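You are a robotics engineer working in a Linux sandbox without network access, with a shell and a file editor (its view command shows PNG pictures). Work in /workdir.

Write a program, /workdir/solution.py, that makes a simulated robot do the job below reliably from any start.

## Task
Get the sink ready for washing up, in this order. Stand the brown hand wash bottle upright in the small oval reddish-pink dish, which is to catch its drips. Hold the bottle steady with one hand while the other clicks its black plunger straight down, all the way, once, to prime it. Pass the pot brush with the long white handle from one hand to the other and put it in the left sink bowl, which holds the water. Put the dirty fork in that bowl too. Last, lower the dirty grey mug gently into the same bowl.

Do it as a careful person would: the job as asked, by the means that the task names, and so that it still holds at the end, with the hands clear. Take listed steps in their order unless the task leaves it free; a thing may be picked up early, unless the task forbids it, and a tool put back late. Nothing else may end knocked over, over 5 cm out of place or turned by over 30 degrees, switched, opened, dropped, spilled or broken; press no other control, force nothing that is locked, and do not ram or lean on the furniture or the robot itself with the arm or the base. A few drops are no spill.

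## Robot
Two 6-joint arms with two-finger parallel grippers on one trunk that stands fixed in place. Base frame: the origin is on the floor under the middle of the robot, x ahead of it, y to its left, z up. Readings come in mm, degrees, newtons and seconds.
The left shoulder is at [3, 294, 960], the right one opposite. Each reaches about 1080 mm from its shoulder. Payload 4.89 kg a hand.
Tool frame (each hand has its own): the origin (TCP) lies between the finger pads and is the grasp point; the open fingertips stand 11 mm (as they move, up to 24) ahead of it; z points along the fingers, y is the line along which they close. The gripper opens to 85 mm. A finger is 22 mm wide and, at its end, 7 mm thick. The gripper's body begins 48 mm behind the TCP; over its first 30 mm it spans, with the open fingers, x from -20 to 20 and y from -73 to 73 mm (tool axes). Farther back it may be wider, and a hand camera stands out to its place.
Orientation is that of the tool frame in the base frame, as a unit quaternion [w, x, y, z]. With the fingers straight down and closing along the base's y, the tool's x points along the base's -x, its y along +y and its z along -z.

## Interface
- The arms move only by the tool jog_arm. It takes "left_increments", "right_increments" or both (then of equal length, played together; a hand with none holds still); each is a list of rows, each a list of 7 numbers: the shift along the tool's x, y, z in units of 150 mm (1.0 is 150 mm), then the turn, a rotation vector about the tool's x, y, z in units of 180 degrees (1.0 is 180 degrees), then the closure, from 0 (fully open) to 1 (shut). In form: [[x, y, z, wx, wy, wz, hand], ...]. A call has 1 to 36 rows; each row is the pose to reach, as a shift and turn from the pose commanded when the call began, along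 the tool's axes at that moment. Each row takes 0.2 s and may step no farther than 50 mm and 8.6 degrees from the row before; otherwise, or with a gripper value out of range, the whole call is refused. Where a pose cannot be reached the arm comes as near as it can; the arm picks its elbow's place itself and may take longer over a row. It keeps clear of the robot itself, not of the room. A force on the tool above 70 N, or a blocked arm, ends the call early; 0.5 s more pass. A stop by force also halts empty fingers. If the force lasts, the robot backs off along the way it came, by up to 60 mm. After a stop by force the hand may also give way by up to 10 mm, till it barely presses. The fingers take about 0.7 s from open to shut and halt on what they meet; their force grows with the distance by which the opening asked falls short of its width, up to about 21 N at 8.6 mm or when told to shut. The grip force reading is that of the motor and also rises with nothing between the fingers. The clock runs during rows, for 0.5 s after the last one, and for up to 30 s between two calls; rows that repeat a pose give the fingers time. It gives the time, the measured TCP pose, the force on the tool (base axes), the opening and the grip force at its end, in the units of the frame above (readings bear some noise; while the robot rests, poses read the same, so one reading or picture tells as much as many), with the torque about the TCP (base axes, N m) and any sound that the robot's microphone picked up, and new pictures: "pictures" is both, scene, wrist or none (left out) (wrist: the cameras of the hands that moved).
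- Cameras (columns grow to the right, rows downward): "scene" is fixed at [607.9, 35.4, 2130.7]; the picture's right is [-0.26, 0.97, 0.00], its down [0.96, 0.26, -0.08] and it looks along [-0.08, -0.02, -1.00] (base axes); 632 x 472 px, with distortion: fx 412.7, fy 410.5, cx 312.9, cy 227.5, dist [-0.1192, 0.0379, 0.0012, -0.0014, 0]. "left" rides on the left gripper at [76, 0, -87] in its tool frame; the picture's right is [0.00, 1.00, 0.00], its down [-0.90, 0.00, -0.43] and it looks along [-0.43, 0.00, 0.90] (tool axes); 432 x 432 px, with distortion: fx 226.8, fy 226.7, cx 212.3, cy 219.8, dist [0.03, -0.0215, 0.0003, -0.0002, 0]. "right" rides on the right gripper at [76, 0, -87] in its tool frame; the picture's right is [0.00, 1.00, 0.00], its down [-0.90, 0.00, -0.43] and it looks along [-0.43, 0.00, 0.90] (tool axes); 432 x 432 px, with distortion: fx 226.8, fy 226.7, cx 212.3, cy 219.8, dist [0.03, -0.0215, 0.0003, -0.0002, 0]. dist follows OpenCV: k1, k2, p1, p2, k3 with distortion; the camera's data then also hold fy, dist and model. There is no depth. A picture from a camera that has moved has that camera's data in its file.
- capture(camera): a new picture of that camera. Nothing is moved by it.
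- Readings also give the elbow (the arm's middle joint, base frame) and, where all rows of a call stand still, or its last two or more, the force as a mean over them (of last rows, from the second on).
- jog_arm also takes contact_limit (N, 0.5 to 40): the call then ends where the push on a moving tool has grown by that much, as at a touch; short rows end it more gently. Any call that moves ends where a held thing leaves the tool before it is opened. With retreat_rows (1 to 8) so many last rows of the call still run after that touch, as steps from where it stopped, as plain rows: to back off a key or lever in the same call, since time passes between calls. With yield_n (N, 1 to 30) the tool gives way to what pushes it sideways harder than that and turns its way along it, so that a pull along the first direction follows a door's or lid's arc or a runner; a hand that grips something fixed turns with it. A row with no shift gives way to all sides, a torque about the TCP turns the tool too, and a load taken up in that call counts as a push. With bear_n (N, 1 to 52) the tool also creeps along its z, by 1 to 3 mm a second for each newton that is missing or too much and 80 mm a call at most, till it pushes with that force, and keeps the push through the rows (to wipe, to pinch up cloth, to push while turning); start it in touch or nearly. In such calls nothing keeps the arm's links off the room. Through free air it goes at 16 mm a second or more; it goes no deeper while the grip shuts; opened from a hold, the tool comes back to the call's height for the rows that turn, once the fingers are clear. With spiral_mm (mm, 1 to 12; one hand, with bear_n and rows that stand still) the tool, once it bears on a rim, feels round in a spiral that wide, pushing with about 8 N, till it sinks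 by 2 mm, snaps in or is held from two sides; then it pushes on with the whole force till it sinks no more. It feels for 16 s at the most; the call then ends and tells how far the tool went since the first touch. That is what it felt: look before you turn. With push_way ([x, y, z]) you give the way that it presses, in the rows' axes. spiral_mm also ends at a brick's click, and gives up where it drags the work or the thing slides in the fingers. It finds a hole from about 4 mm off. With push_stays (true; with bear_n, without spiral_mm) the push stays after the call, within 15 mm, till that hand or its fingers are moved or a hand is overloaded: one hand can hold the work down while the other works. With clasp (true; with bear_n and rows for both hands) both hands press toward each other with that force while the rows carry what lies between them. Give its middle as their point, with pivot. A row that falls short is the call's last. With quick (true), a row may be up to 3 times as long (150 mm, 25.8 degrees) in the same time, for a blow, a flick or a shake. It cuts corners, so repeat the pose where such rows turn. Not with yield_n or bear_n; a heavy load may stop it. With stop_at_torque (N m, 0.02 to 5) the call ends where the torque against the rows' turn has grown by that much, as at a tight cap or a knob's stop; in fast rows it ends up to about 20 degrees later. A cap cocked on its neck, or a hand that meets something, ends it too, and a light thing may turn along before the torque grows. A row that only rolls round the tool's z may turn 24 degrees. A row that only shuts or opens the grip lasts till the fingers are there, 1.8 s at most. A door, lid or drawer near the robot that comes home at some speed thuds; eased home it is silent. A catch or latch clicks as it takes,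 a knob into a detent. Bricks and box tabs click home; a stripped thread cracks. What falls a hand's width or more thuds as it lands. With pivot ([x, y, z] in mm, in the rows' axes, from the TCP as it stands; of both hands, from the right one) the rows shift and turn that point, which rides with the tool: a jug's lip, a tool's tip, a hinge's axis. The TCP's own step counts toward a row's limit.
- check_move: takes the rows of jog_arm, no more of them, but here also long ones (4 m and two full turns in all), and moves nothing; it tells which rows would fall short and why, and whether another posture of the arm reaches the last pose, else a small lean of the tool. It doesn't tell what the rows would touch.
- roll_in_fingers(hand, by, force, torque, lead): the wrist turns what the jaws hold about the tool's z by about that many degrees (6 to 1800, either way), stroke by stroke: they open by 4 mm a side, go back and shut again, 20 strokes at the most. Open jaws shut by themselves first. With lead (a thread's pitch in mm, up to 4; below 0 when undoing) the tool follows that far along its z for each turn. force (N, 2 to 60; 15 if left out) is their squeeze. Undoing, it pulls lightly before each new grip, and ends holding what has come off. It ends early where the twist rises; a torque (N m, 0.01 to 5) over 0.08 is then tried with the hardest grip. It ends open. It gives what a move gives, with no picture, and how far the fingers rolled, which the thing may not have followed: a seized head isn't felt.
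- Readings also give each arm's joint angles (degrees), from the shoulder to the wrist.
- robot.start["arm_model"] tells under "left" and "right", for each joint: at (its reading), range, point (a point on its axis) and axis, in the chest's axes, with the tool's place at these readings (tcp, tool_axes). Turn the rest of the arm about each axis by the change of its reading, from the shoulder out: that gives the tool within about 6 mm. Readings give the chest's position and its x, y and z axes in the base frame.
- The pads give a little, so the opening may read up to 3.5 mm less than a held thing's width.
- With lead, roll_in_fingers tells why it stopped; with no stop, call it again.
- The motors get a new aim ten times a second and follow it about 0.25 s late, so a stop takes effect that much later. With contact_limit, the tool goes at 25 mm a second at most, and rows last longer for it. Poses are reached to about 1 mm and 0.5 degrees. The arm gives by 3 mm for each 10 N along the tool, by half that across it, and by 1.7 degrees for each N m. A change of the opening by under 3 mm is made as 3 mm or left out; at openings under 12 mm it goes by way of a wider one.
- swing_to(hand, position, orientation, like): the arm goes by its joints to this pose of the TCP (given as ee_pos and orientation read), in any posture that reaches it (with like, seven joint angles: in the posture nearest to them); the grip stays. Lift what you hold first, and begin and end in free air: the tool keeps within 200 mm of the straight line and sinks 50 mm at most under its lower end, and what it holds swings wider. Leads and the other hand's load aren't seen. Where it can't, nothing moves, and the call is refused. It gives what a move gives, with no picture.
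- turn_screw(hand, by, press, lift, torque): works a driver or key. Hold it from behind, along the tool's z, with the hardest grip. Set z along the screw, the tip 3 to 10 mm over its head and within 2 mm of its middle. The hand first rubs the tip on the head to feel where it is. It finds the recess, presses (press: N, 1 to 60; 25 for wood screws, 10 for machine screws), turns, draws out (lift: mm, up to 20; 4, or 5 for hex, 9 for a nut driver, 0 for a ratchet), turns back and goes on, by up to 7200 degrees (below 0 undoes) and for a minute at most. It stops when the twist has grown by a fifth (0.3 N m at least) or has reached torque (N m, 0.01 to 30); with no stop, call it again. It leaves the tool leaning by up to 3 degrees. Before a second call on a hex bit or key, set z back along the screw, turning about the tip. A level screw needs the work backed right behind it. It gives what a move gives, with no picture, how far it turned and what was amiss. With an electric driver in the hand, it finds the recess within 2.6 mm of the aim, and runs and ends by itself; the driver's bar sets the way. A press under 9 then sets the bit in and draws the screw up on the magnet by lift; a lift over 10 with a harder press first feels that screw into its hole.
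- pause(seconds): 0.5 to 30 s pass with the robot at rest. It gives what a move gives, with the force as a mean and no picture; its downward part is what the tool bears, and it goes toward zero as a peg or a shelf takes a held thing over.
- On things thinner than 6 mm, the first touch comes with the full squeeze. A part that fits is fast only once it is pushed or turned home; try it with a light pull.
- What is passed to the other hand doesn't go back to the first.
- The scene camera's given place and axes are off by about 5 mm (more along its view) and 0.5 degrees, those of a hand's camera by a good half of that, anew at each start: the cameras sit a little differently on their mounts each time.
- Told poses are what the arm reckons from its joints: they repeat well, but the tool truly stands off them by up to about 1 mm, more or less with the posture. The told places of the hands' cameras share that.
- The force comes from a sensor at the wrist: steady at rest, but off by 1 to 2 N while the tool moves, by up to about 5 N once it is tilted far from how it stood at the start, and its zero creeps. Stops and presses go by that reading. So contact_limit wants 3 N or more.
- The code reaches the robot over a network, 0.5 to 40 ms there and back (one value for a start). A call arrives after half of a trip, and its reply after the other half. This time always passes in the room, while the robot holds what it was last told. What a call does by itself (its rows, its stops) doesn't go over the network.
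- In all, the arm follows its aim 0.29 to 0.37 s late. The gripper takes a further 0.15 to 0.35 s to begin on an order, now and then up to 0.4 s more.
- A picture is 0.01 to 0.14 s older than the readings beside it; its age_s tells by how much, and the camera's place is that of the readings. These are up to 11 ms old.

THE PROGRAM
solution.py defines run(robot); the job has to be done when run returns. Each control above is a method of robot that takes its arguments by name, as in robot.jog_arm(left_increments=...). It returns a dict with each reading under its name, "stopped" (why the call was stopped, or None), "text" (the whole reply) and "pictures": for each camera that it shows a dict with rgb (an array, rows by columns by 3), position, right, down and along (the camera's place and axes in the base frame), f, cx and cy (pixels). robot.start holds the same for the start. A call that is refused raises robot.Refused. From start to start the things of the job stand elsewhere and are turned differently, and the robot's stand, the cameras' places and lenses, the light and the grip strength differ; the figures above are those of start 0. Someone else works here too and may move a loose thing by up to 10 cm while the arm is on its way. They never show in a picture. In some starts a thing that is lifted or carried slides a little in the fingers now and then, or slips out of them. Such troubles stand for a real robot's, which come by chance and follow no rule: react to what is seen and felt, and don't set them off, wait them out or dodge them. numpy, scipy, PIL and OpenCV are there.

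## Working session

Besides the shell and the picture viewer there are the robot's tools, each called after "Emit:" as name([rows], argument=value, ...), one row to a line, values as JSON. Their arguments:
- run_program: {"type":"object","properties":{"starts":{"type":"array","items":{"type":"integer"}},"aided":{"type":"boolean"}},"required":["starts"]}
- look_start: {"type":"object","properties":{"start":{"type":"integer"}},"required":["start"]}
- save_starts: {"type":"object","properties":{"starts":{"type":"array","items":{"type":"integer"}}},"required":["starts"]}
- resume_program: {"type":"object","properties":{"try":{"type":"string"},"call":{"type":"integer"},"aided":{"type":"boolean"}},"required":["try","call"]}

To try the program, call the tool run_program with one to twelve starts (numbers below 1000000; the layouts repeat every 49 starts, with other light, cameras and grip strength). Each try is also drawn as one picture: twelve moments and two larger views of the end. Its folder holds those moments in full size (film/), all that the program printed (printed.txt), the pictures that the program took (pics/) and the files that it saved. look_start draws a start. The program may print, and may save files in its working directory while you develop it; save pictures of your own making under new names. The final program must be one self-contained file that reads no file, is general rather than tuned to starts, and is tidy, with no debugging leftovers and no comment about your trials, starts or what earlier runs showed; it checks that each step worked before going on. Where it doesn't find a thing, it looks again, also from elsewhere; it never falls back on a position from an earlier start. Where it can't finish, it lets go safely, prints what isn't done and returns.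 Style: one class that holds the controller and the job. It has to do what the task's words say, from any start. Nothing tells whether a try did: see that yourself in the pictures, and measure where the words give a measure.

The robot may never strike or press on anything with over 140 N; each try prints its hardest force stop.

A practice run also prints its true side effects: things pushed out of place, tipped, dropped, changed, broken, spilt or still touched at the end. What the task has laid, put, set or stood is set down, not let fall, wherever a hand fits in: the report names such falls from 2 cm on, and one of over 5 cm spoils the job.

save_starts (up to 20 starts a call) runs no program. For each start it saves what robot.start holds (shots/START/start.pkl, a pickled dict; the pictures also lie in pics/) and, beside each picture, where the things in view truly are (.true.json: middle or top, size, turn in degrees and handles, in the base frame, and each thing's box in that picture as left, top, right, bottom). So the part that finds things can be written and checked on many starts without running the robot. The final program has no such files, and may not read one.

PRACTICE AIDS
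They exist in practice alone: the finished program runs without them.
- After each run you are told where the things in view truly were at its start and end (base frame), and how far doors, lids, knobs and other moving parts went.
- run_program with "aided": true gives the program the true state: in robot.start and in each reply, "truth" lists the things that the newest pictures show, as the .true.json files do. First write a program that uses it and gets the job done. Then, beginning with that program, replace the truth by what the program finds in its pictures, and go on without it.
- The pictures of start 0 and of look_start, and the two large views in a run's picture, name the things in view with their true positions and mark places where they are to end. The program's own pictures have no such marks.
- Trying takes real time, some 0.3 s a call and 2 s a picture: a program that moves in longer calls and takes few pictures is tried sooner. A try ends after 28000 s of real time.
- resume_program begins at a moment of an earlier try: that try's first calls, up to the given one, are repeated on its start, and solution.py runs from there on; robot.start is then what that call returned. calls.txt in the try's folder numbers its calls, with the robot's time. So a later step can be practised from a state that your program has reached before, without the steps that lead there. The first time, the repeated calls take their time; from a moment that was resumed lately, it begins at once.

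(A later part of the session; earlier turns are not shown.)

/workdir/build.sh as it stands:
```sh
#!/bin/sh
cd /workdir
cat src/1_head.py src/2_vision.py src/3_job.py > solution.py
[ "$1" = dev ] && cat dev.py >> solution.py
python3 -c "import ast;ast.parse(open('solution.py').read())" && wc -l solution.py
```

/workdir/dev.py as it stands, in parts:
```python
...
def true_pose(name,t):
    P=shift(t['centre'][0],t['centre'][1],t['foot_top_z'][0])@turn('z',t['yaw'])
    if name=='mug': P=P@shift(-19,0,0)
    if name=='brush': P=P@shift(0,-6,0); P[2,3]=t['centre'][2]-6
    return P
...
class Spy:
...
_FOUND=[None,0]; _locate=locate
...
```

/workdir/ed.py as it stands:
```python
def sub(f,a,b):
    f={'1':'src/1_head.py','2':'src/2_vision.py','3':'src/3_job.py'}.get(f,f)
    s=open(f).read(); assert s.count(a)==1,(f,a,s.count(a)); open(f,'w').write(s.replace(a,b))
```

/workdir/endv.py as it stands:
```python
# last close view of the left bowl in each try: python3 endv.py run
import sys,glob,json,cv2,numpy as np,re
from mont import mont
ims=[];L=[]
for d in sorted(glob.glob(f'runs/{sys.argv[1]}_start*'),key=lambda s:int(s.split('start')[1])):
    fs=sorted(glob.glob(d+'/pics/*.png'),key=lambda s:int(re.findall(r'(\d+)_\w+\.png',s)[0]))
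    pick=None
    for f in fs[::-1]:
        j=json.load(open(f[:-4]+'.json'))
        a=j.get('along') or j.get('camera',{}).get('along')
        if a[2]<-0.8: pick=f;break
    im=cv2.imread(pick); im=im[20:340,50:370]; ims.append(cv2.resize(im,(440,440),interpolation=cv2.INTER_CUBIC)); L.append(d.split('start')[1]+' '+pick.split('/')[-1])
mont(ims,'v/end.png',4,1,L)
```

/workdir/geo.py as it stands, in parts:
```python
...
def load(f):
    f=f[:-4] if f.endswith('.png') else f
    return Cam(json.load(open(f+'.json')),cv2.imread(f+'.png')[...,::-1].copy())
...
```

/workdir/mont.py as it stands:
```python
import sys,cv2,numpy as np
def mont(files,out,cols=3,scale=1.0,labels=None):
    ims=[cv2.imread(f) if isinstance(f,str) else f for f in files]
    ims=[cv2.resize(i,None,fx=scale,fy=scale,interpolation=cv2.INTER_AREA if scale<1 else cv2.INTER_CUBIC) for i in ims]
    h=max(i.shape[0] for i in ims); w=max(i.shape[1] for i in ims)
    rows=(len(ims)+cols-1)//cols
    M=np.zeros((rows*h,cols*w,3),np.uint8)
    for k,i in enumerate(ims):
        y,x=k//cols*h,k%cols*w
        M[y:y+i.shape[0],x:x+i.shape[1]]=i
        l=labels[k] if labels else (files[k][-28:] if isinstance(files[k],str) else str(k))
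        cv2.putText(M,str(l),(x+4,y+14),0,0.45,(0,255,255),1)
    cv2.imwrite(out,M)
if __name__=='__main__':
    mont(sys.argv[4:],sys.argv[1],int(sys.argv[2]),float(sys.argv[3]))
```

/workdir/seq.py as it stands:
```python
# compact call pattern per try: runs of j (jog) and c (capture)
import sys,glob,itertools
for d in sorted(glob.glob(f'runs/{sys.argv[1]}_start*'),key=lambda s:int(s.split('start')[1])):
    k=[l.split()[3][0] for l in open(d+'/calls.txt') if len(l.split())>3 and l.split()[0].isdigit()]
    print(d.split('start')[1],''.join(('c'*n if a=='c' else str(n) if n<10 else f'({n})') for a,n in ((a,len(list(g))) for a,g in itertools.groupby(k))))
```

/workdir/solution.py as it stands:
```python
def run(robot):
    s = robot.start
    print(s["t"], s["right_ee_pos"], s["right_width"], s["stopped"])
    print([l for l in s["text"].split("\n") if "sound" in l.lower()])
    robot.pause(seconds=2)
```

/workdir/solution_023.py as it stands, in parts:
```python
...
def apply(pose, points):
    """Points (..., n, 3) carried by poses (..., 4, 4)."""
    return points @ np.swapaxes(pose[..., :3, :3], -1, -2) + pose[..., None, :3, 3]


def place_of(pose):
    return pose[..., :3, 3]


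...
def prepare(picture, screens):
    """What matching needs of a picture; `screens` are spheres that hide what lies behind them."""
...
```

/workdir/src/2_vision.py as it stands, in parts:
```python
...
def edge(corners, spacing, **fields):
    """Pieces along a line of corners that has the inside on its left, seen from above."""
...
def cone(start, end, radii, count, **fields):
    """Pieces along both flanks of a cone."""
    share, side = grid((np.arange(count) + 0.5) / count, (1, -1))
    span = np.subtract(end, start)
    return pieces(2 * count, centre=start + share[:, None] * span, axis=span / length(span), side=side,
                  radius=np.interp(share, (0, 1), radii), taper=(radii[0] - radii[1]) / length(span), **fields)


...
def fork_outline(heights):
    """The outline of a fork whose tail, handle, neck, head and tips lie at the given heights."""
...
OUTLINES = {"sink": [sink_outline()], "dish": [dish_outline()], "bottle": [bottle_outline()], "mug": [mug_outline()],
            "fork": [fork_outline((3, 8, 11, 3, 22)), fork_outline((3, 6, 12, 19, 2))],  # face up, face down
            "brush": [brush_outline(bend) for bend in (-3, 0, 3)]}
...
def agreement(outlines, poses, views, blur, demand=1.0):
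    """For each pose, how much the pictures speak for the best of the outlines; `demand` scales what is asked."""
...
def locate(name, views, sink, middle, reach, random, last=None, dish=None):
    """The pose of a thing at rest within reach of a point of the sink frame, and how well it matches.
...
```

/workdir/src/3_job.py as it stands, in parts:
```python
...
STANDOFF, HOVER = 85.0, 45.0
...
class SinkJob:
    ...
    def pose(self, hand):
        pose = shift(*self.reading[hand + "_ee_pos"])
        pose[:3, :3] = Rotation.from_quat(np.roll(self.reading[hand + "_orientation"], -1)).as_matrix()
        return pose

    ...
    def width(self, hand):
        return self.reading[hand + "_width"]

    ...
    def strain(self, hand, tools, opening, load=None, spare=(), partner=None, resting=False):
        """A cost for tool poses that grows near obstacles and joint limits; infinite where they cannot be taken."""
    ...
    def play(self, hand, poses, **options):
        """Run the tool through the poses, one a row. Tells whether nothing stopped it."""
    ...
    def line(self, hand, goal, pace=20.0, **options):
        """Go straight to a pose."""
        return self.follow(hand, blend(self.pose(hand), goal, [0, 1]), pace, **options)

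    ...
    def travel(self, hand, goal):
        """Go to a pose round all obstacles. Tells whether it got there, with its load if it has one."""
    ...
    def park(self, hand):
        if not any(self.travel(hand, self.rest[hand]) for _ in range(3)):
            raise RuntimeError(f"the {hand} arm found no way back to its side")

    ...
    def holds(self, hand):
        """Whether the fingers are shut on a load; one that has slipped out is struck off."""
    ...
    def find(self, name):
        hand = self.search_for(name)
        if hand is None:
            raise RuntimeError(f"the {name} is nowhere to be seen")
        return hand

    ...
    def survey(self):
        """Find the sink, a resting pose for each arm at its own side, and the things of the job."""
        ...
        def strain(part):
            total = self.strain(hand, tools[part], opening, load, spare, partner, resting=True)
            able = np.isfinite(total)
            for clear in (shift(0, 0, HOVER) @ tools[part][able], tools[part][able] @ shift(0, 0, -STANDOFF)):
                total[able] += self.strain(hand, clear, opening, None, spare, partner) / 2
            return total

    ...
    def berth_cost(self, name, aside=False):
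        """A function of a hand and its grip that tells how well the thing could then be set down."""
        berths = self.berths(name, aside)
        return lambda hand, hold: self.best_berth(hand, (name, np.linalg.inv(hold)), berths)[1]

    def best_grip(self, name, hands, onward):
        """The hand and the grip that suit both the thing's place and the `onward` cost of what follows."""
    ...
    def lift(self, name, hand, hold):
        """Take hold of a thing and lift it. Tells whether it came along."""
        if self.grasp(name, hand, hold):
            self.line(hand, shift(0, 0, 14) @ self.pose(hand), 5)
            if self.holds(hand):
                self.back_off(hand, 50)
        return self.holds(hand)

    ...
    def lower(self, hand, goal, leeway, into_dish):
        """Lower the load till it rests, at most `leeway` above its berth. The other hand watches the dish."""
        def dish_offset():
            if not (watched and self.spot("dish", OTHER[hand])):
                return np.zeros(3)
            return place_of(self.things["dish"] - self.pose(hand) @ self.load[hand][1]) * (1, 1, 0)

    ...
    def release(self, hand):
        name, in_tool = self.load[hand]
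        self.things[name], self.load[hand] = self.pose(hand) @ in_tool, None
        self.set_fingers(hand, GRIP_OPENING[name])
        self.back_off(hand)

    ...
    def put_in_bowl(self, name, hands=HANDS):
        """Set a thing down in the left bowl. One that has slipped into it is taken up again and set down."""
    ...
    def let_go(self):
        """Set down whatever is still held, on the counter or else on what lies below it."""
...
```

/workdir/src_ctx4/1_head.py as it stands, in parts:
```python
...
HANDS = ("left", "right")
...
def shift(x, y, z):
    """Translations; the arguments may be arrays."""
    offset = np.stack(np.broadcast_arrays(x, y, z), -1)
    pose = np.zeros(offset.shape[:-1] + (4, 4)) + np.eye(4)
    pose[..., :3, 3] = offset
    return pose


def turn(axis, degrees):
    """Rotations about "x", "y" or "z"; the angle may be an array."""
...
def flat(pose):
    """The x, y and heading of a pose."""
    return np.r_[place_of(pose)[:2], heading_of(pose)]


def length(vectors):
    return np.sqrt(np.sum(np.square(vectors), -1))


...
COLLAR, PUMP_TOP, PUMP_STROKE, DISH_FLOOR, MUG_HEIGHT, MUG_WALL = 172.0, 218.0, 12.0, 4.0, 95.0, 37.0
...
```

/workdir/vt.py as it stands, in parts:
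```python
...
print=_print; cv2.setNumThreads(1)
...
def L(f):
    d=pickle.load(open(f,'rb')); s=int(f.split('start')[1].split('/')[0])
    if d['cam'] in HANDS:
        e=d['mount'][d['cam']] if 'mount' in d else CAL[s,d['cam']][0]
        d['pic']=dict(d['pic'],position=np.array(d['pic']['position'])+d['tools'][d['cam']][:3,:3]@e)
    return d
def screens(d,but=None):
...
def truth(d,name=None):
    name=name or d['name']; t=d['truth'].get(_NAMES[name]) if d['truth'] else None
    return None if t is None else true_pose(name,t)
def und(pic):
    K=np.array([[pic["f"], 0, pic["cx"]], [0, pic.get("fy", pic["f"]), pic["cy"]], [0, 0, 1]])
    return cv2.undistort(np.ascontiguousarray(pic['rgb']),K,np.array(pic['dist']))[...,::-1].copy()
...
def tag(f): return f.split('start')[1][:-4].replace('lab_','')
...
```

```bash
cd /workdir
cat > ve2.py <<'EOF'
exec(open('vt.py').read().split("if __name__")[0])
ims=[];T=[]
for f in [*sorted(glob.glob('runs/022_start3/lab_1[1-4]*_find_fork*')),*sorted(glob.glob('runs/022_start9/lab_1[1-5]*_find_fork*'))]:
    d=L(f); P=truth(d,'fork')
    if P is None: continue
    v=prepare(d['pic'],screens(d)); c=apply(np.linalg.inv(v['camera']),place_of(P)[None])@v['lens'].T; u=c[0,:2]/c[0,2]
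    if not (60<u[0]<370 and 60<u[1]<300): continue
    im=und(d['pic']); r=1.15*100*227/c[0,2]; s=300/(2*r); M=np.array([[s,0,150-s*u[0]],[0,s,150-s*u[1]]])
    ims.append(cv2.warpAffine(im,M,(300,300),flags=cv2.INTER_CUBIC)); T.append(tag(f)); t=d['truth']['dirty fork']
    if len(ims) in (1,12): print(t)
print(len(ims)); mont(ims[:15],'v/a.png',5,1,T)
EOF
python3 ve2.py
```

```text
{'name': 'dirty fork', 'centre': [592.0, -208.0, 760.0], 'size': [195.0, 25.0, 22.0], 'yaw': -34.0, 'tilt': 97, 'foot_top_z': [742.0, 778.0], 'handles': [[568.0, -196.0, 759.0]]}
{'name': 'dirty fork', 'centre': [628.0, -119.0, 759.0], 'size': [195.0, 25.0, 22.0], 'yaw': 123.0, 'tilt': 91, 'foot_top_z': [743.0, 775.0], 'handles': [[646.0, -140.0, 758.0]]}
19
```

View /workdir/v/a.png

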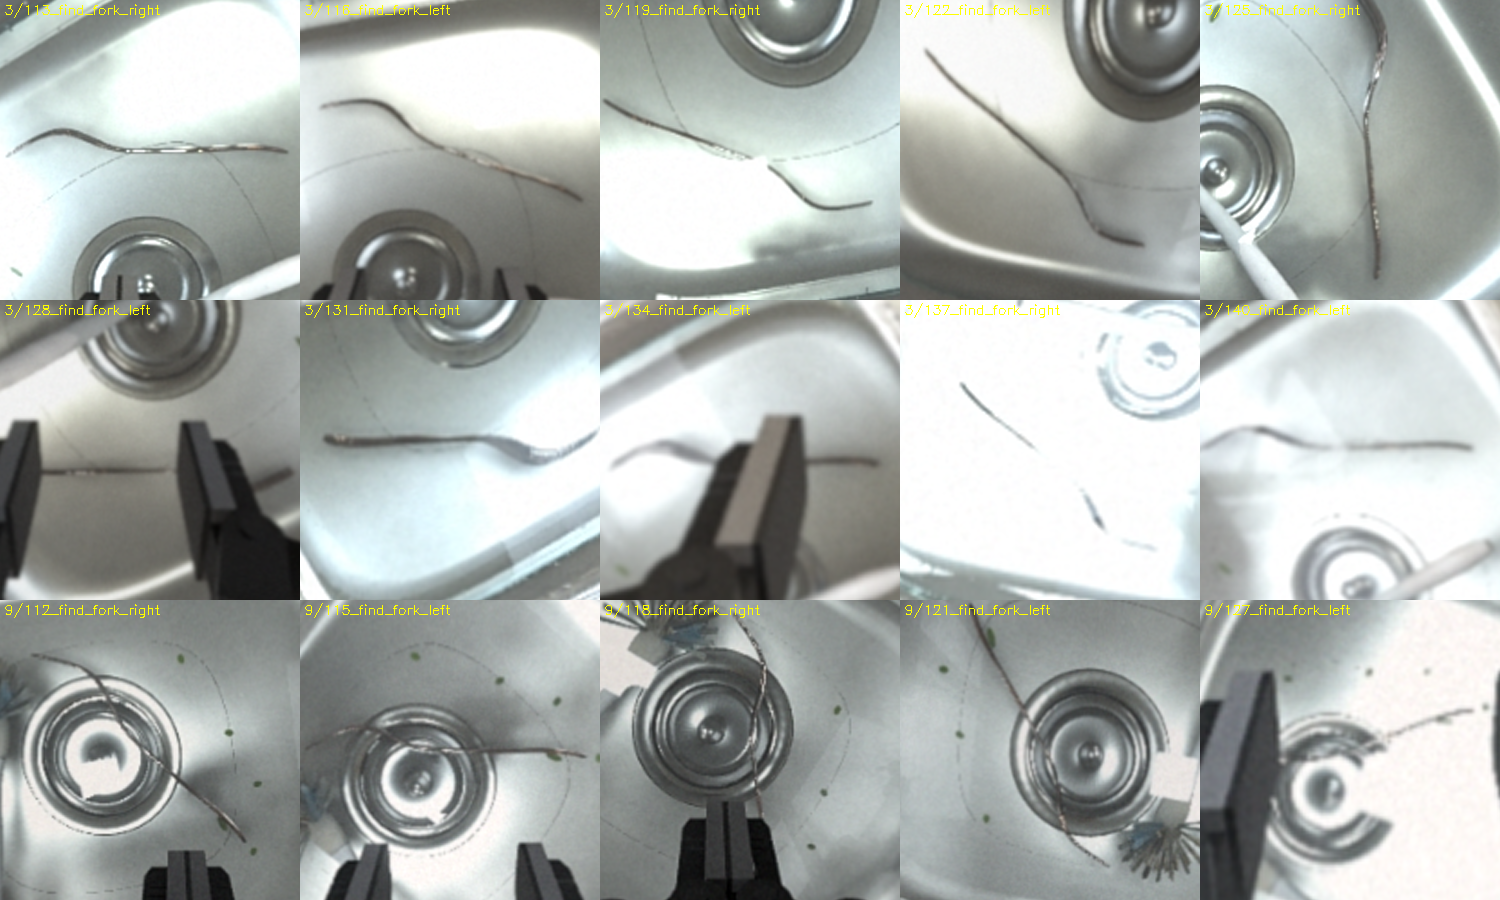

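```bash
cd /workdir && cp -r src src_ctx6a && python3 - <<'EOF'
from ed import sub
sub('3','shift(MUG_WALL, 0, MUG_HEIGHT - 3)','shift(MUG_WALL, 0, MUG_HEIGHT - 17)')
sub('3','''        """Carry the load to a berth and let go of it there. Tells whether it did; if not, the load has slipped out."""
        name, shunned = self.load[hand][0], []
''','''        """Carry the load to a berth and let go of it there. Tells whether it did; if not, the load has slipped out.

        A load that comes to rest too high may stand on something, and is taken to another berth. If it rests
        just as high there, it has slid down in the fingers.
        """
        name, shunned, leeway = self.load[hand][0], [], 9.0
''')
sub('3','''                if self.lower(hand, goal, 9 + 3 * len(shunned), name == "bottle" and not aside):
                    self.release(hand)
                    return True
                self.line(hand, shift(0, 0, place_of(goal - self.pose(hand))[2] + HOVER) @ self.pose(hand), 8)
''','''                rests = self.lower(hand, goal, name == "bottle" and not aside)
                height = place_of(self.pose(hand) - goal)[2]
                if rests and height < leeway:
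                    self.release(hand)
                    return True
                leeway = height + 4 if rests else leeway
                self.line(hand, shift(0, 0, max(HOVER - height, 15)) @ self.pose(hand), 8)
''')
sub('3','''    def lower(self, hand, goal, leeway, into_dish):
        """Lower the load till it rests, at most `leeway` above its berth. The other hand watches the dish."""
''','''    def lower(self, hand, goal, into_dish):
        """Lower the load toward its berth. Tells whether it has come to rest. The other hand watches the dish."""
''')
sub('3','''        return place_of(self.pose(hand) - goal)[2] < leeway and length(dish_offset()) < 15
''','''        return length(dish_offset()) < 15
''')
sub('3','''            if not low <= self.width(hand) <= high:
''','''            if not low <= self.width(hand) <= high:
                print(f"The {name} has slipped from the {hand} hand.")
''')
EOF
cat > vf.py <<'EOF'
exec(open('vt.py').read().split("if __name__")[0])
from scipy.optimize import minimize
D=[]
for f in [*sorted(glob.glob('runs/022_start3/lab_1[1-6]*_find_fork*')),*sorted(glob.glob('runs/022_start9/lab_1[1-6]*_find_fork*'))]:
    d=L(f); t=d['truth'].get('dirty fork')
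    if not t or t['tilt']<60: continue
    P=shift(t['centre'][0],t['centre'][1],750)@turn('z',t['yaw'])
    v=prepare(d['pic'],screens(d)); c=apply(np.linalg.inv(v['camera']),place_of(P)[None])@v['lens'].T; u=c[0,:2]/c[0,2]
    if 30<u[0]<400 and 30<u[1]<330: D.append((f,d,v,P))
X=np.array([-96,-70,-40,0,22,42,56,72,97.])
def O(y,z,side):
    sp=np.c_[X,side*y,np.interp(X,(-96,97),z)]
    return np.concatenate([cone(sp[i],sp[i+1],(1.3,1.3),max(2,round((X[i+1]-X[i])/7)),cues=(50,-40,0,0,0),probe=1.3) for i in range(len(X)-1)])
R=np.random.default_rng(0)
for start in ('start3','start9'):
  E=[x for x in D if start in x[0]]
  for side in (1,-1):
    p=np.r_[5,3,3,4,4,-4,-9,-7,8,6,12.]; sd=np.full(11,2.5)
    for blur in np.geomspace(3,0.8,14):
        S=p+sd*R.normal(size=(60,11)); val=np.array([sum(agreement([O(s[:9],s[9:],side)],P[None],[v],blur)[0] for f,d,v,P in E) for s in S])
        el=S[np.argsort(-val)[:10]]; sd=0.5*sd+0.5*np.sqrt(((el-p)**2).mean(0)); p=el.mean(0)
    print(start,side,len(E),p,val.max()/len(E))
EOF
timeout 550 python3 vf.py
```

```text
start3 1 12 [ -5.4  -9.4  -6.1  -2.7  -0.7  -6.2 -10.7  -8.7   5.9  14.5  19.3] 19.025156
start3 -1 12 [ 9.6  8.3  6.   2.1  0.3  6.2 11.9  7.4 -3.8 16.8 16.4] 19.404345
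start9 1 12 [  2.3 -11.   -6.1  -4.5  -3.9  -5.3 -11.7  -6.7   8.3  16.4  23. ] 9.169923
start9 -1 12 [ 10.6  11.2   6.1   3.8  10.    6.2 -15.6  24.    6.3  14.4  15.3] 9.201842
```

```bash
cd /workdir && cat > vg.py <<'EOF'
# on-edge outline: true and false scores. python3 vg.py "[(cues),...]"
exec(open('vt.py').read().split("if __name__")[0])
import multiprocessing as mp
SET=eval(sys.argv[1])
def edge_outline(side,cues):
    spine=np.c_[(-94,-40,0,22,42,56,72,97),side*np.array([-8,-3.5,0,1.5,-3.5,-8,-6,9]),np.full(8,15)]
    return np.concatenate([cone(*spine[i:i+2],(1.3,1.3),count,cues=cues,probe=1.3) for i,count in enumerate((5,4,3,3,3,3,4))])
def one(f):
    d=L(f); t=(d['truth'] or {}).get('dirty fork'); S=d['sink']; v=prepare(d['pic'],screens(d)); out=[]
    on=bool(t and t['tilt']>60 and t['tilt']<120)
    around=d['extra'][2] if d['extra'][2] is not None else (flat(np.linalg.inv(S)@d['things']['fork'])[:2] if 'fork' in d['things'] else (0,0))
    for cues in SET:
        OUTLINES['fork']=[edge_outline(s,cues) for s in (1,-1)]
        F,sf=locate('fork',[v],S,around,220 if d['extra'][2] is not None else 120,np.random.default_rng(0))
        if F is None: out.append((np.nan,)*5); continue
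        K=flat(np.linalg.inv(S)@F); near=bool(t) and length(place_of(F)[:2]-t['centre'][:2])<25
        out.append((sf,near,*K))
    return f,on,np.array(out)
fs=sorted(glob.glob('runs/022_start3/lab_1[1-6]*_find_fork*')+glob.glob('runs/022_start9/lab_1[1-5]*_find_fork*'))
rest=sorted(set(glob.glob('runs/02[0-4]*/lab_*_find_fork*'))-set(fs)); fs+=rest[::max(1,len(rest)//int(sys.argv[2]))]
with mp.Pool(2) as p: res=p.map(one,fs)
for i,c in enumerate(SET):
    print(c)
    print('  on edge, found:',[f"{tag(f)[:5]}:{o[i,0]:.1f}" for f,on,o in res if on and o[i,1]==1])
    print('  flat, found:',np.sort([o[i,0] for f,on,o in res if not on and o[i,1]==1])[::-1][:8])
    print('  false:',[(round(s,1),K.round().tolist()) for s,K in sorted([(float(o[i,0]),o[i,2:]) for f,on,o in res if o[i,1]==0],key=lambda x:-x[0])[:6]])
EOF
timeout 570 python3 vg.py "[(50,-40,0,0,24),(50,-40,20,0,30),(70,-25,20,0,36)]" 40
```

```text
(50, -40, 0, 0, 24)
  on edge, found: ['3/113:25.4', '3/116:23.5', '3/119:24.2', '3/122:23.9', '3/125:16.0']
  flat, found: [13.8 13.4 13.2  7.7]
  false: [(17.9, [-246.0, -202.0, 85.0]), (15.8, [-248.0, 108.0, -86.0]), (15.7, [-27.0, -40.0, 29.0]), (15.5, [141.0, 233.0, -176.0]), (15.0, [-319.0, -357.0, -95.0]), (14.9, [-249.0, -260.0, 86.0])]
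(50, -40, 20, 0, 30)
  on edge, found: ['3/113:26.1', '3/116:23.5', '3/119:23.3', '3/122:23.7', '3/125:16.9', '9/133:5.3']
  flat, found: [16.1 14.8 14.5 14.4 13.6 13.4 11.4 10.9]
  false: [(14.9, [-246.0, -202.0, 85.0]), (13.6, [-316.0, -411.0, -98.0]), (13.5, [-249.0, 79.0, -86.0]), (12.7, [-28.0, -40.0, 29.0]), (12.5, [-246.0, -333.0, -86.0]), (12.5, [-314.0, -407.0, -95.0])]
(70, -25, 20, 0, 36)
  on edge, found: ['3/113:24.3', '3/116:22.8', '3/119:22.2', '3/122:21.5', '3/125:15.7']
  flat, found: [12.7 12.3 10.8 10.3 10. ]
  false: [(15.0, [-249.0, -169.0, 86.0]), (14.1, [-246.0, -210.0, 85.0]), (12.8, [-249.0, 85.0, -86.0]), (12.6, [318.0, 164.0, 92.0]), (12.4, [-352.0, -88.0, -90.0]), (12.3, [-477.0, -138.0, -83.0])]
```

```bash
cd /workdir && python3 - <<'EOF'
from ed import sub
sub('2','''def brush_outline(bend):''','''def edgewise_fork_outline(side):
    """The thin, bent line that a fork shows when it has fallen on its edge."""
    spine = np.c_[(-94, -40, 0, 22, 42, 56, 72, 97), side * np.array([-8, -3.5, 0, 1.5, -3.5, -8, -6, 9]), [15] * 8]
    return np.concatenate([cone(*spine[i:i + 2], (1.3, 1.3), count, cues=(25, -20, 10, 0, 25), probe=1.3)
                           for i, count in enumerate((5, 4, 3, 3, 3, 3, 4))])


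def brush_outline(bend):''')
sub('2','''            "fork": [fork_outline((3, 8, 11, 3, 22)), fork_outline((3, 6, 12, 19, 2))],  # face up, face down
''','''            "fork": [fork_outline((3, 8, 11, 3, 22)), fork_outline((3, 6, 12, 19, 2)),  # face up, face down
                     edgewise_fork_outline(1), edgewise_fork_outline(-1)],
''')
EOF
cat > scen3.py <<'EOF'


# ======================= BOWL DROP SCENARIO (dev only) =======================
class DropJob(DevJob):
    def drop(self):
        self.find('fork'); hand,hold=self.best_grip('fork',HANDS,self.berth_cost('fork'))
        if not self.lift('fork',hand,hold): return False
        for _ in range(8):
            x,y=self.dice.uniform(-130,60),self.dice.uniform(-130,110)
            K=np.linalg.inv(self.sink)@self.pose(hand)
            goal=self.sink@shift(x,y,self.dice.uniform(900,990))@turn('z',self.dice.uniform(-60,60))@shift(*-place_of(K))@K
            if np.isfinite(self.strain(hand,goal[None],10.,self.load[hand])[0]) and self.travel(hand,goal): break
            if not self.load[hand]: return True
        step=self.dice.uniform(-10,10,3)*(1,1,0.3); self.opening[hand]=25.
        self.play(hand,shift(*np.outer(np.arange(1,4),step).T)@self.pose(hand)); self.opening[hand]=0.
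        self.play(hand,self.pose(hand)[None].repeat(2,0)); self.holds(hand); return True
    def step(self,f,tag):
        self.failures=0; n=self.robot.n
        try:
            while not f():
                self.failures+=1
                if self.failures>4: raise RuntimeError('too many')
            t=self.robot.truth.get('dirty fork',{})
            print('RES',tag,'ok after',self.failures,'calls',self.robot.n-n); return True
        except RuntimeError as e: print('RES',tag,'FAIL',e); self.let_go(); return False
    def spot(self,name,hand,around=None):
        r=super().spot(name,hand,around); t=self.robot.fresh.get('dirty fork')
        if name=='fork' and t and self.fresh_drop: print('RES landed',flat(np.linalg.inv(self.sink)@true_pose('fork',t)).round(),'tilt',t['tilt'],'match',round(_FOUND[1],1)); self.fresh_drop=False
        return r
    fresh_drop=False
    def run(self):
        self.dice=np.random.default_rng(int(self.robot.start['pictures']['left']['rgb'].sum()))
        self.survey(); self.step(self.move_brush,'brush')
        for i in range(4):
            try: self.fresh_drop=self.drop()
            except RuntimeError as e: print('RES drop FAIL',e); self.let_go(); break
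            if not self.step(lambda: self.put_in_bowl('fork'),'fork'): break
        self.step(lambda: self.put_in_bowl('mug'),'mug')
        for h in HANDS: self.park(h)
def print(*a,**k):
    t=' '.join(str(x) for x in a); open('log.txt','a').write(t+'\n')
def run(robot):
    job=DropJob(Spy(robot)); job.run()
EOF
./build.sh dev && cat scen3.py >> solution.py && python3 -c "import ast;ast.parse(open('solution.py').read())" && python3 mock.py l 3 10 | tail -3
```

```text
1496 solution.py
3 sim 283s calls 135 cpu 32 bR bR bR fR mL sep ['269', '34', '37'] []
10 sim 341s calls 156 cpu 35 bR bL bR bL fR mR sep ['60', '170', '31', '56'] ['route right margin 30 FAILED 2.2s', 'route right margin 30 FAILED 2.9s']
```

```bash
cd /workdir && tail -3 solution.py
```

```text
    t=' '.join(str(x) for x in a); open('log.txt','a').write(t+'\n')
def run(robot):
    job=DropJob(Spy(robot)); job.run()
```

Emit:
run_program(starts=[12,13,14,16,17,18,22,24], aided=true)

```text
start 12: the program ran to its end; ended at 586 s after 203 calls; force stops 0; side effects: sink brush went back to the first hand; picture: runs/029_start12/film.png
truly, at the start (base frame, mm): hand wash bottle middle [847.0, -56.0, 1007.0], turned -108.0 degrees; trinket dish middle [319.0, 60.0, 919.0], turned -161.0 degrees; black hand wash pump middle [845.0, -55.0, 1122.0], slid to -0.0 (shut 0.0, open 12.0); pot brush middle [589.0, -722.0, 770.0], turned 12.0 degrees; left sink bowl top [588.0, -245.0, 751.0], turned -90.0 degrees; dirty fork middle [307.0, -307.0, 921.0], turned -70.0 degrees; dirty mug middle [352.0, 516.0, 957.0], turned 173.0 degrees
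truly, at the end (base frame, mm): hand wash bottle middle [847.0, -56.0, 1007.0], turned -108.0 degrees; trinket dish middle [319.0, 60.0, 919.0], turned -161.0 degrees; black hand wash pump middle [845.0, -55.0, 1122.0], slid to -0.0 (shut 0.0, open 12.0); left sink bowl top [588.0, -245.0, 751.0], turned -90.0 degrees; dirty mug middle [583.0, -335.0, 798.0], turned -1.0 degrees; tap spout middle [746.0, -498.0, 1314.0], turned to 0.0 degrees (shut 0.0, open -75.0)
truly, parts that move: black hand wash pump slides from 0 (shut) to 12 (open) mm: -0 at the start, -0 to -0 on the way, -0 at the end; pull-down spray head slides from 0 (shut) to 60 (open) mm: -0 at the start, -0 to -0 on the way, -0 at the end; tap spout turns from 0 (shut) to -75 (open) degrees: 0 at the start, 0 to 0 on the way, 0 at the end; utensil drawer slides from 0 (shut) to 400 (open) mm: 0 at the start, 0 to 0 on the way, 0 at the end; grey hand soap pump slides from 0 (shut) to 12 (open) mm: -0 at the start, -0 to -0 on the way, -0 at the end; tap heat collar turns from 0 (shut) to 60 (open) degrees: 0 at the start, 0 to 0 on the way, 0 at the end; soap dispenser pump slides from 0 (shut) to 14 (open) mm: -0 at the start, -0 to -0 on the way, -0 at the end

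start 13: the program ran to its end; ended at 263 s after 83 calls; force stops 0; side effects: used fork was dropped, not set down; dirty fork was let fall 15 cm into its place; picture: runs/029_start13/film.png
truly, at the start (base frame, mm): hand wash bottle middle [881.0, 92.0, 1007.0], turned 163.0 degrees; trinket dish middle [383.0, 202.0, 919.0], turned 76.0 degrees; black hand wash pump middle [882.0, 94.0, 1122.0], slid to -0.0 (shut 0.0, open 12.0); pot brush middle [639.0, -572.0, 770.0], turned 12.0 degrees; left sink bowl top [638.0, -95.0, 751.0], turned -90.0 degrees; dirty fork middle [360.0, -433.0, 922.0], turned -109.0 degrees; dirty mug middle [359.0, 431.0, 957.0], turned -112.0 degrees; cutlery holder middle [714.0, 205.0, 995.0], turned -90.0 degrees
truly, at the end (base frame, mm): hand wash bottle middle [881.0, 92.0, 1007.0], turned 163.0 degrees; trinket dish middle [383.0, 202.0, 919.0], turned 76.0 degrees; black hand wash pump middle [882.0, 94.0, 1122.0], slid to -0.0 (shut 0.0, open 12.0); pot brush middle [640.0, -17.0, 787.0], turned 5.0 degrees; left sink bowl top [638.0, -95.0, 751.0], turned -90.0 degrees; dirty mug middle [575.0, -185.0, 798.0], turned -167.0 degrees; vinegar jug cap middle [526.0, -919.0, 1219.0], turned -89.0 degrees; big plastic cup middle [376.0, -928.0, 1052.0], turned -45.0 degrees; big plastic cup middle [376.0, -928.0, 1032.0], turned -113.0 degrees; big plastic cup middle [376.0, -928.0, 1012.0], turned -90.0 degrees; cleaning vinegar jug middle [522.0, -941.0, 1067.0], turned -89.0 degrees; pull-down spray head middle [680.0, -453.0, 1108.0], slid to -0.0 (shut 0.0, open 60.0)
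truly, parts that move: black hand wash pump slides from 0 (shut) to 12 (open) mm: -0 at the start, -0 to -0 on the way, -0 at the end; pull-down spray head slides from 0 (shut) to 60 (open) mm: -0 at the start, -0 to -0 on the way, -0 at the end; grey hand soap pump slides from 0 (shut) to 12 (open) mm: -0 at the start, -0 to -0 on the way, -0 at the end; tap spout turns from 0 (shut) to -75 (open) degrees: 0 at the start, 0 to 0 on the way, 0 at the end; soap dispenser pump slides from 0 (shut) to 14 (open) mm: -0 at the start, -0 to -0 on the way, -0 at the end; utensil drawer slides from 0 (shut) to 400 (open) mm: 0 at the start, 0 to 0 on the way, 0 at the end

start 14: the program ran to its end; ended at 550 s after 197 calls; force stops 0; side effects: used fork was dropped, not set down; dirty fork was let fall 19 cm into its place; picture: runs/029_start14/film.png
truly, at the start (base frame, mm): hand wash bottle middle [920.0, 109.0, 1007.0], turned 94.0 degrees; trinket dish middle [434.0, 374.0, 919.0], turned -110.0 degrees; black hand wash pump middle [923.0, 109.0, 1122.0], slid to -0.0 (shut 0.0, open 12.0); pot brush middle [689.0, -572.0, 770.0], turned 12.0 degrees; left sink bowl top [688.0, -95.0, 751.0], turned -90.0 degrees; dirty fork middle [404.0, -445.0, 921.0], turned 84.0 degrees; dirty mug middle [439.0, 635.0, 957.0], turned 66.0 degrees
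truly, at the end (base frame, mm): hand wash bottle middle [920.0, 109.0, 1007.0], turned 94.0 degrees; trinket dish middle [434.0, 374.0, 919.0], turned -110.0 degrees; black hand wash pump middle [923.0, 109.0, 1122.0], slid to -0.0 (shut 0.0, open 12.0); pot brush middle [637.0, 16.0, 804.0], turned 23.0 degrees; left sink bowl top [688.0, -95.0, 751.0], turned -90.0 degrees; dirty mug middle [614.0, -166.0, 798.0], turned 124.0 degrees; vinegar jug cap middle [576.0, -919.0, 1219.0], turned -89.0 degrees; big plastic cup middle [426.0, -928.0, 1052.0], turned -45.0 degrees; big plastic cup middle [426.0, -928.0, 1032.0], turned -113.0 degrees; big plastic cup middle [426.0, -928.0, 1012.0], turned -90.0 degrees; cleaning vinegar jug middle [572.0, -941.0, 1067.0], turned -89.0 degrees
truly, parts that move: black hand wash pump slides from 0 (shut) to 12 (open) mm: -0 at the start, -0 to -0 on the way, -0 at the end; utensil drawer slides from 0 (shut) to 400 (open) mm: 0 at the start, 0 to 0 on the way, 0 at the end; grey hand soap pump slides from 0 (shut) to 12 (open) mm: -0 at the start, -0 to -0 on the way, -0 at the end; pull-down spray head slides from 0 (shut) to 60 (open) mm: -0 at the start, -0 to -0 on the way, -0 at the end; tap spout turns from 0 (shut) to -75 (open) degrees: 0 at the start, 0 to 0 on the way, 0 at the end; soap dispenser pump slides from 0 (shut) to 14 (open) mm: -0 at the start, -0 to -0 on the way, -0 at the end

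start 16: the program ran to its end; ended at 665 s after 236 calls; force stops 0; side effects: sink brush went back to the first hand; picture: runs/029_start16/film.png
truly, at the start (base frame, mm): hand wash bottle middle [873.0, 54.0, 1007.0], turned -53.0 degrees; trinket dish middle [299.0, 242.0, 919.0], turned 7.0 degrees; black hand wash pump middle [871.0, 52.0, 1122.0], slid to -0.0 (shut 0.0, open 12.0); pot brush middle [589.0, -622.0, 770.0], turned 12.0 degrees; left sink bowl top [588.0, -145.0, 751.0], turned -90.0 degrees; dirty fork middle [286.0, -506.0, 921.0], turned -105.0 degrees; dirty mug middle [309.0, 380.0, 957.0], turned -54.0 degrees; tap spout middle [746.0, -398.0, 1314.0], turned to 0.0 degrees (shut 0.0, open -75.0); pull-down spray head middle [630.0, -503.0, 1108.0], slid to -0.0 (shut 0.0, open 60.0); tap lever middle [817.0, -399.0, 1041.0], turned to 0.0 degrees (shut 0.0, open 40.0); tap heat collar middle [826.0, -388.0, 990.0], turned to 0.0 degrees (shut 0.0, open 60.0); cutting board middle [879.0, -326.0, 1046.0], turned -90.0 degrees; grey hand soap pump middle [851.0, -70.0, 1078.0], slid to -0.0 (shut 0.0, open 12.0)
truly, at the end (base frame, mm): hand wash bottle middle [873.0, 54.0, 1007.0], turned -53.0 degrees; trinket dish middle [299.0, 242.0, 919.0], turned 7.0 degrees; black hand wash pump middle [871.0, 52.0, 1122.0], slid to -0.0 (shut 0.0, open 12.0); pot brush middle [715.0, -56.0, 789.0], turned 132.0 degrees; left sink bowl top [588.0, -145.0, 751.0], turned -90.0 degrees; dirty mug middle [510.0, -213.0, 798.0], turned 121.0 degrees; pull-down spray head middle [630.0, -503.0, 1108.0], slid to -0.0 (shut 0.0, open 60.0); tap spout middle [746.0, -398.0, 1314.0], turned to 0.0 degrees (shut 0.0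, open -75.0)
truly, parts that move: black hand wash pump slides from 0 (shut) to 12 (open) mm: -0 at the start, -0 to -0 on the way, -0 at the end; tap spout turns from 0 (shut) to -75 (open) degrees: 0 at the start, 0 to 0 on the way, 0 at the end; pull-down spray head slides from 0 (shut) to 60 (open) mm: -0 at the start, -0 to -0 on the way, -0 at the end; tap lever turns from 0 (shut) to 40 (open) degrees: 0 at the start, 0 to 0 on the way, 0 at the end; tap heat collar turns from 0 (shut) to 60 (open) degrees: 0 at the start, 0 to 0 on the way, 0 at the end; grey hand soap pump slides from 0 (shut) to 12 (open) mm: -0 at the start, -0 to -0 on the way, -0 at the end; utensil drawer slides from 0 (shut) to 400 (open) mm: 0 at the start, 0 to 0 on the way, 0 at the end; left sink cupboard door turns from 0 (shut) to 100 (open) degrees: 0 at the start, 0 to 0 on the way, 0 at the end

start 17: the program ran to its end; ended at 674 s after 240 calls; force stops 0; side effects: none; picture: runs/029_start17/film.png
truly, at the start (base frame, mm): hand wash bottle middle [936.0, 35.0, 1007.0], turned 135.0 degrees; trinket dish middle [396.0, 33.0, 919.0], turned -107.0 degrees; black hand wash pump middle [938.0, 37.0, 1122.0], slid to -0.0 (shut 0.0, open 12.0); pot brush middle [689.0, -622.0, 770.0], turned 12.0 degrees; left sink bowl top [688.0, -145.0, 751.0], turned -90.0 degrees; dirty fork middle [409.0, -262.0, 921.0], turned 87.0 degrees; dirty mug middle [427.0, 336.0, 957.0], turned 32.0 degrees
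truly, at the end (base frame, mm): hand wash bottle middle [936.0, 35.0, 1007.0], turned 135.0 degrees; trinket dish middle [396.0, 33.0, 919.0], turned -107.0 degrees; black hand wash pump middle [938.0, 37.0, 1122.0], slid to -0.0 (shut 0.0, open 12.0); pot brush middle [641.0, -14.0, 804.0], turned 4.0 degrees; left sink bowl top [688.0, -145.0, 751.0], turned -90.0 degrees; dirty mug middle [614.0, -220.0, 798.0], turned 125.0 degrees; big plastic cup middle [426.0, -978.0, 1052.0], turned -45.0 degrees; big plastic cup middle [426.0, -978.0, 1032.0], turned -113.0 degrees; big plastic cup middle [426.0, -978.0, 1012.0], turned -90.0 degrees
truly, parts that move: black hand wash pump slides from 0 (shut) to 12 (open) mm: -0 at the start, -0 to -0 on the way, -0 at the end; utensil drawer slides from 0 (shut) to 400 (open) mm: 0 at the start, 0 to 0 on the way, 0 at the end; grey hand soap pump slides from 0 (shut) to 12 (open) mm: -0 at the start, -0 to -0 on the way, -0 at the end; pull-down spray head slides from 0 (shut) to 60 (open) mm: -0 at the start, -0 to -0 on the way, -0 at the end; tap spout turns from 0 (shut) to -75 (open) degrees: 0 at the start, 0 to 0 on the way, 0 at the end; soap dispenser pump slides from 0 (shut) to 14 (open) mm: -0 at the start, -0 to -0 on the way, -0 at the end; tap lever turns from 0 (shut) to 40 (open) degrees: 0 at the start, 0 to 0 on the way, 0 at the end; tap heat collar turns from 0 (shut) to 60 (open) degrees: 0 at the start, 0 to 0 on the way, 0 at the end

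start 18: the program ran to its end; ended at 655 s after 229 calls; force stops 0; side effects: sink brush went back to the first hand; picture: runs/029_start18/film.png
truly, at the start (base frame, mm): hand wash bottle middle [905.0, 56.0, 1007.0], turned 107.0 degrees; trinket dish middle [424.0, 227.0, 919.0], turned 28.0 degrees; black hand wash pump middle [907.0, 57.0, 1122.0], slid to -0.0 (shut 0.0, open 12.0); pot brush middle [689.0, -622.0, 770.0], turned 12.0 degrees; left sink bowl top [688.0, -145.0, 751.0], turned -90.0 degrees; dirty fork middle [398.0, -282.0, 921.0], turned -78.0 degrees; dirty mug middle [465.0, 468.0, 957.0], turned -77.0 degrees
truly, at the end (base frame, mm): hand wash bottle middle [905.0, 56.0, 1007.0], turned 107.0 degrees; trinket dish middle [424.0, 227.0, 919.0], turned 28.0 degrees; black hand wash pump middle [907.0, 57.0, 1122.0], slid to -0.0 (shut 0.0, open 12.0); pot brush middle [712.0, -117.0, 804.0], turned 55.0 degrees; left sink bowl top [688.0, -145.0, 751.0], turned -90.0 degrees; dirty mug middle [588.0, -223.0, 798.0], turned -31.0 degrees; vinegar jug cap middle [576.0, -969.0, 1219.0], turned -89.0 degrees; big plastic cup middle [426.0, -978.0, 1052.0], turned -45.0 degrees; big plastic cup middle [426.0, -978.0, 1032.0], turned -113.0 degrees; big plastic cup middle [426.0, -978.0, 1012.0], turned -90.0 degrees
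truly, parts that move: black hand wash pump slides from 0 (shut) to 12 (open) mm: -0 at the start, -0 to -0 on the way, -0 at the end; utensil drawer slides from 0 (shut) to 400 (open) mm: 0 at the start, 0 to 0 on the way, 0 at the end; grey hand soap pump slides from 0 (shut) to 12 (open) mm: -0 at the start, -0 to -0 on the way, -0 at the end; pull-down spray head slides from 0 (shut) to 60 (open) mm: -0 at the start, -0 to -0 on the way, -0 at the end; tap spout turns from 0 (shut) to -75 (open) degrees: 0 at the start, 0 to 0 on the way, 0 at the end; soap dispenser pump slides from 0 (shut) to 14 (open) mm: -0 at the start, -0 to -0 on the way, -0 at the end; tap heat collar turns from 0 (shut) to 60 (open) degrees: 0 at the start, 0 to 0 on the way, 0 at the end

start 22: the program ran to its end; ended at 262 s after 85 calls; force stops 0; side effects: used fork was dropped, not set down; dirty fork was let fall 20 cm into its place; picture: runs/029_start22/film.png
truly, at the start (base frame, mm): hand wash bottle middle [901.0, 83.0, 1007.0], turned 161.0 degrees; trinket dish middle [374.0, 193.0, 919.0], turned -58.0 degrees; black hand wash pump middle [902.0, 85.0, 1122.0], slid to -0.0 (shut 0.0, open 12.0); pot brush middle [639.0, -572.0, 770.0], turned 12.0 degrees; left sink bowl top [638.0, -95.0, 751.0], turned -90.0 degrees; dirty fork middle [345.0, -486.0, 921.0], turned -112.0 degrees; dirty mug middle [365.0, 597.0, 957.0], turned 10.0 degrees
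truly, at the end (base frame, mm): hand wash bottle middle [901.0, 83.0, 1007.0], turned 161.0 degrees; trinket dish middle [374.0, 193.0, 919.0], turned -58.0 degrees; black hand wash pump middle [902.0, 85.0, 1122.0], slid to -0.0 (shut 0.0, open 12.0); pot brush middle [752.0, -126.0, 804.0], turned 105.0 degrees; left sink bowl top [638.0, -95.0, 751.0], turned -90.0 degrees; dirty mug middle [709.0, -172.0, 798.0], turned 60.0 degrees; vinegar jug cap middle [526.0, -919.0, 1219.0], turned -89.0 degrees; big plastic cup middle [376.0, -928.0, 1052.0], turned -45.0 degrees; big plastic cup middle [376.0, -928.0, 1032.0], turned -113.0 degrees; big plastic cup middle [376.0, -928.0, 1012.0], turned -90.0 degrees; cleaning vinegar jug middle [522.0, -941.0, 1067.0], turned -89.0 degrees; pull-down spray head middle [680.0, -453.0, 1108.0], slid to -0.0 (shut 0.0, open 60.0)
truly, parts that move: black hand wash pump slides from 0 (shut) to 12 (open) mm: -0 at the start, -0 to -0 on the way, -0 at the end; pull-down spray head slides from 0 (shut) to 60 (open) mm: -0 at the start, -0 to -0 on the way, -0 at the end; utensil drawer slides from 0 (shut) to 400 (open) mm: 0 at the start, 0 to 0 on the way, 0 at the end; grey hand soap pump slides from 0 (shut) to 12 (open) mm: -0 at the start, -0 to -0 on the way, -0 at the end; tap spout turns from 0 (shut) to -75 (open) degrees: 0 at the start, 0 to 0 on the way, 0 at the end; soap dispenser pump slides from 0 (shut) to 14 (open) mm: -0 at the start, -0 to -0 on the way, -0 at the end; tap lever turns from 0 (shut) to 40 (open) degrees: 0 at the start, 0 to 0 on the way, 0 at the end; tap heat collar turns from 0 (shut) to 60 (open) degrees: 0 at the start, 0 to 0 on the way, 0 at the end

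start 24: the program ran to its end; ended at 662 s after 216 calls; force stops 0; side effects: used fork was dropped, not set down; sink brush went back to the first hand; dirty fork was let fall 13 cm into its place; picture: runs/029_start24/film.png
truly, at the start (base frame, mm): hand wash bottle middle [911.0, 69.0, 1007.0], turned -23.0 degrees; trinket dish middle [397.0, 299.0, 919.0], turned 31.0 degrees; black hand wash pump middle [910.0, 66.0, 1122.0], slid to -0.0 (shut 0.0, open 12.0); pot brush middle [639.0, -572.0, 770.0], turned 12.0 degrees; left sink bowl top [638.0, -95.0, 751.0], turned -90.0 degrees; dirty fork middle [350.0, -350.0, 921.0], turned -90.0 degrees; dirty mug middle [389.0, 475.0, 957.0], turned -162.0 degrees
truly, at the end (base frame, mm): hand wash bottle middle [911.0, 69.0, 1007.0], turned -23.0 degrees; trinket dish middle [397.0, 299.0, 919.0], turned 31.0 degrees; black hand wash pump middle [910.0, 66.0, 1122.0], slid to -0.0 (shut 0.0, open 12.0); pot brush middle [688.0, -26.0, 804.0], turned 59.0 degrees; left sink bowl top [638.0, -95.0, 751.0], turned -90.0 degrees; dirty mug middle [566.0, -170.0, 798.0], turned 119.0 degrees; vinegar jug cap middle [526.0, -919.0, 1219.0], turned -89.0 degrees; big plastic cup middle [376.0, -928.0, 1052.0], turned -45.0 degrees; big plastic cup middle [376.0, -928.0, 1032.0], turned -113.0 degrees; big plastic cup middle [376.0, -928.0, 1012.0], turned -90.0 degrees; cleaning vinegar jug middle [522.0, -941.0, 1067.0], turned -89.0 degrees; pull-down spray head middle [680.0, -453.0, 1108.0], slid to -0.0 (shut 0.0, open 60.0)
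truly, parts that move: black hand wash pump slides from 0 (shut) to 12 (open) mm: -0 at the start, -0 to -0 on the way, -0 at the end; pull-down spray head slides from 0 (shut) to 60 (open) mm: -0 at the start, -0 to -0 on the way, -0 at the end; utensil drawer slides from 0 (shut) to 400 (open) mm: 0 at the start, 0 to 0 on the way, 0 at the end; grey hand soap pump slides from 0 (shut) to 12 (open) mm: -0 at the start, -0 to -0 on the way, -0 at the end; tap spout turns from 0 (shut) to -75 (open) degrees: 0 at the start, 0 to 0 on the way, 0 at the end; soap dispenser pump slides from 0 (shut) to 14 (open) mm: -0 at the start, -0 to -0 on the way, -0 at the end; tap lever turns from 0 (shut) to 40 (open) degrees: 0 at the start, 0 to 0 on the way, 0 at the end; tap heat collar turns from 0 (shut) to 60 (open) degrees: 0 at the start, 0 to 0 on the way, 0 at the end
```

```bash
cd /workdir
for s in 12 13 14 16 17 18 22 24; do echo "== $s"; grep -E "^RES|slipped into|grip fork|lowered False" runs/029_start$s/log.txt | sed -E 's/ z\[.*//; s/^RES //; s/ +/ /g' | tr '\n' ';' | sed 's/grip fork/g/g; s/gaps //g' | cut -c1-900; echo; done
```

```text
== 12
brush ok after 0 calls 29; g right 82 2 22;landed [-10. 48. -73.] tilt 8 match 7.0; g right 62 2 8;fork ok after 0 calls 21; g right 46 2 21; g right 69 2 3;fork ok after 0 calls 19; g right 47 2 22; g right 47 2 22;fork ok after 0 calls 21; g right 52 2 22;landed [ -88. 64. -118.] tilt 2 match 11.6; g right 78 1 -2;fork ok after 0 calls 21;mug ok after 0 calls 23;

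== 13
brush ok after 0 calls 28; g right 47 2 22;landed [ 49. 60. -92.] tilt 10 match 9.7;The fork has slipped into the left bowl, and no hand can get at it to set it down anew.;fork ok after 0 calls 2;drop FAIL no hand can get at the fork;mug ok after 0 calls 22;

== 14
brush ok after 0 calls 28; g right 54 2 22;landed [-55. -4. 94.] tilt 6 match 15.0; g right 44 2 14;fork ok after 0 calls 20; g right 44 2 22; g right 44 2 22;fork ok after 0 calls 19; g right 47 2 22;landed [ 35. -24. -81.] tilt 1 match 6.6; g right 45 2 22;fork ok after 0 calls 20; g right 45 2 22;landed [ -67. -43. -120.] tilt 2 match 13.9; g right 44 2 22;fork ok after 0 calls 20;mug ok after 0 calls 23;

== 16
brush ok after 0 calls 28; g right 26 1 21;landed [-71. 59. -56.] tilt 4 match 8.9; g right 53 2 22; g right 49 2 22;fork ok after 1 calls 39; g right 42 1 6;landed [-88. -45. 30.] tilt 4 match 13.9; g right 44 2 17;fork ok after 0 calls 20; g right 50 2 14;landed [-29. 33. 50.] tilt 2 match 6.0; g right 47 2 20; g right 47 2 19;fork ok after 1 calls 29; g right 55 2 19;landed [ 45. -64. -43.] tilt 2 match 13.5; g right 44 2 -1;fork ok after 0 calls 25;mug ok after 0 calls 23;

== 17
brush ok after 0 calls 28; g right 82 2 22;landed [-58. 2. 74.] tilt 2 match 11.6; g right 46 2 9; g right 44 2 22; g right 44 2 22;fork ok after 2 calls 42; g right 44 2 22;landed [ 48. -11. 101.] tilt 175 match 12.7; g right 48 2 22;fork ok after 0 calls 20; g right 44 2 22;landed [ 33. 54. 159.] tilt 2 match 7.9; g right 74 2 4;fork ok after 0 calls 20; g right 44 2 22;landed [ 44. 72. -163.] tilt 4 match 9.8; g right 37 1 -2; g right 50 2 22;fork ok after 1 calls 33;mug ok after 0 calls 24;

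== 18
brush ok after 0 calls 28; g right 82 2 22;landed [-23. 38. -56.] tilt 7 match 8.0; g right 61 2 17;fork ok after 0 calls 22; g right 44 2 22;landed [23. 32. 42.] tilt 5 match 9.5; g right 32 1 -2; g right 54 1 -1;fork ok after 1 calls 25; g right 47 2 17;landed [-92. 27. -92.] tilt 1 match 19.2; g right 48 2 3;fork ok after 0 calls 20; g right 46 2 2;landed [-82. -37. -75.] tilt 94 match 6.7; g right 46 2 10; g right 45 2 7; g right 45 2 8;fork ok after 2 calls 39;mug ok after 0 calls 23;

== 22
brush ok after 0 calls 28; g right 40 2 22;landed [ -4. 51. -117.] tilt 1 match 14.7;The fork has slipped into the left bowl, and no hand can get at it to set it down anew.;fork ok after 0 calls 2;drop FAIL no hand can get at the fork;mug ok after 0 calls 23;

== 24
brush ok after 0 calls 28; g right 71 2 22;landed [-38. -19. -19.] tilt 2 match -0.9; g right 47 2 6;fork ok after 0 calls 32; g right 44 2 19;landed [ -3. 46. -161.] tilt 9 match 8.9; g right 20 1 -1; g right 70 1 -2;fork ok after 1 calls 29; g right 37 1 2; g right 52 2 20;fork ok after 0 calls 19; g right 62 2 22;landed [ 43. 66. -25.] tilt 2 match 15.3; g right 73 2 13;fork ok after 0 calls 20;mug ok after 0 calls 23;
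```

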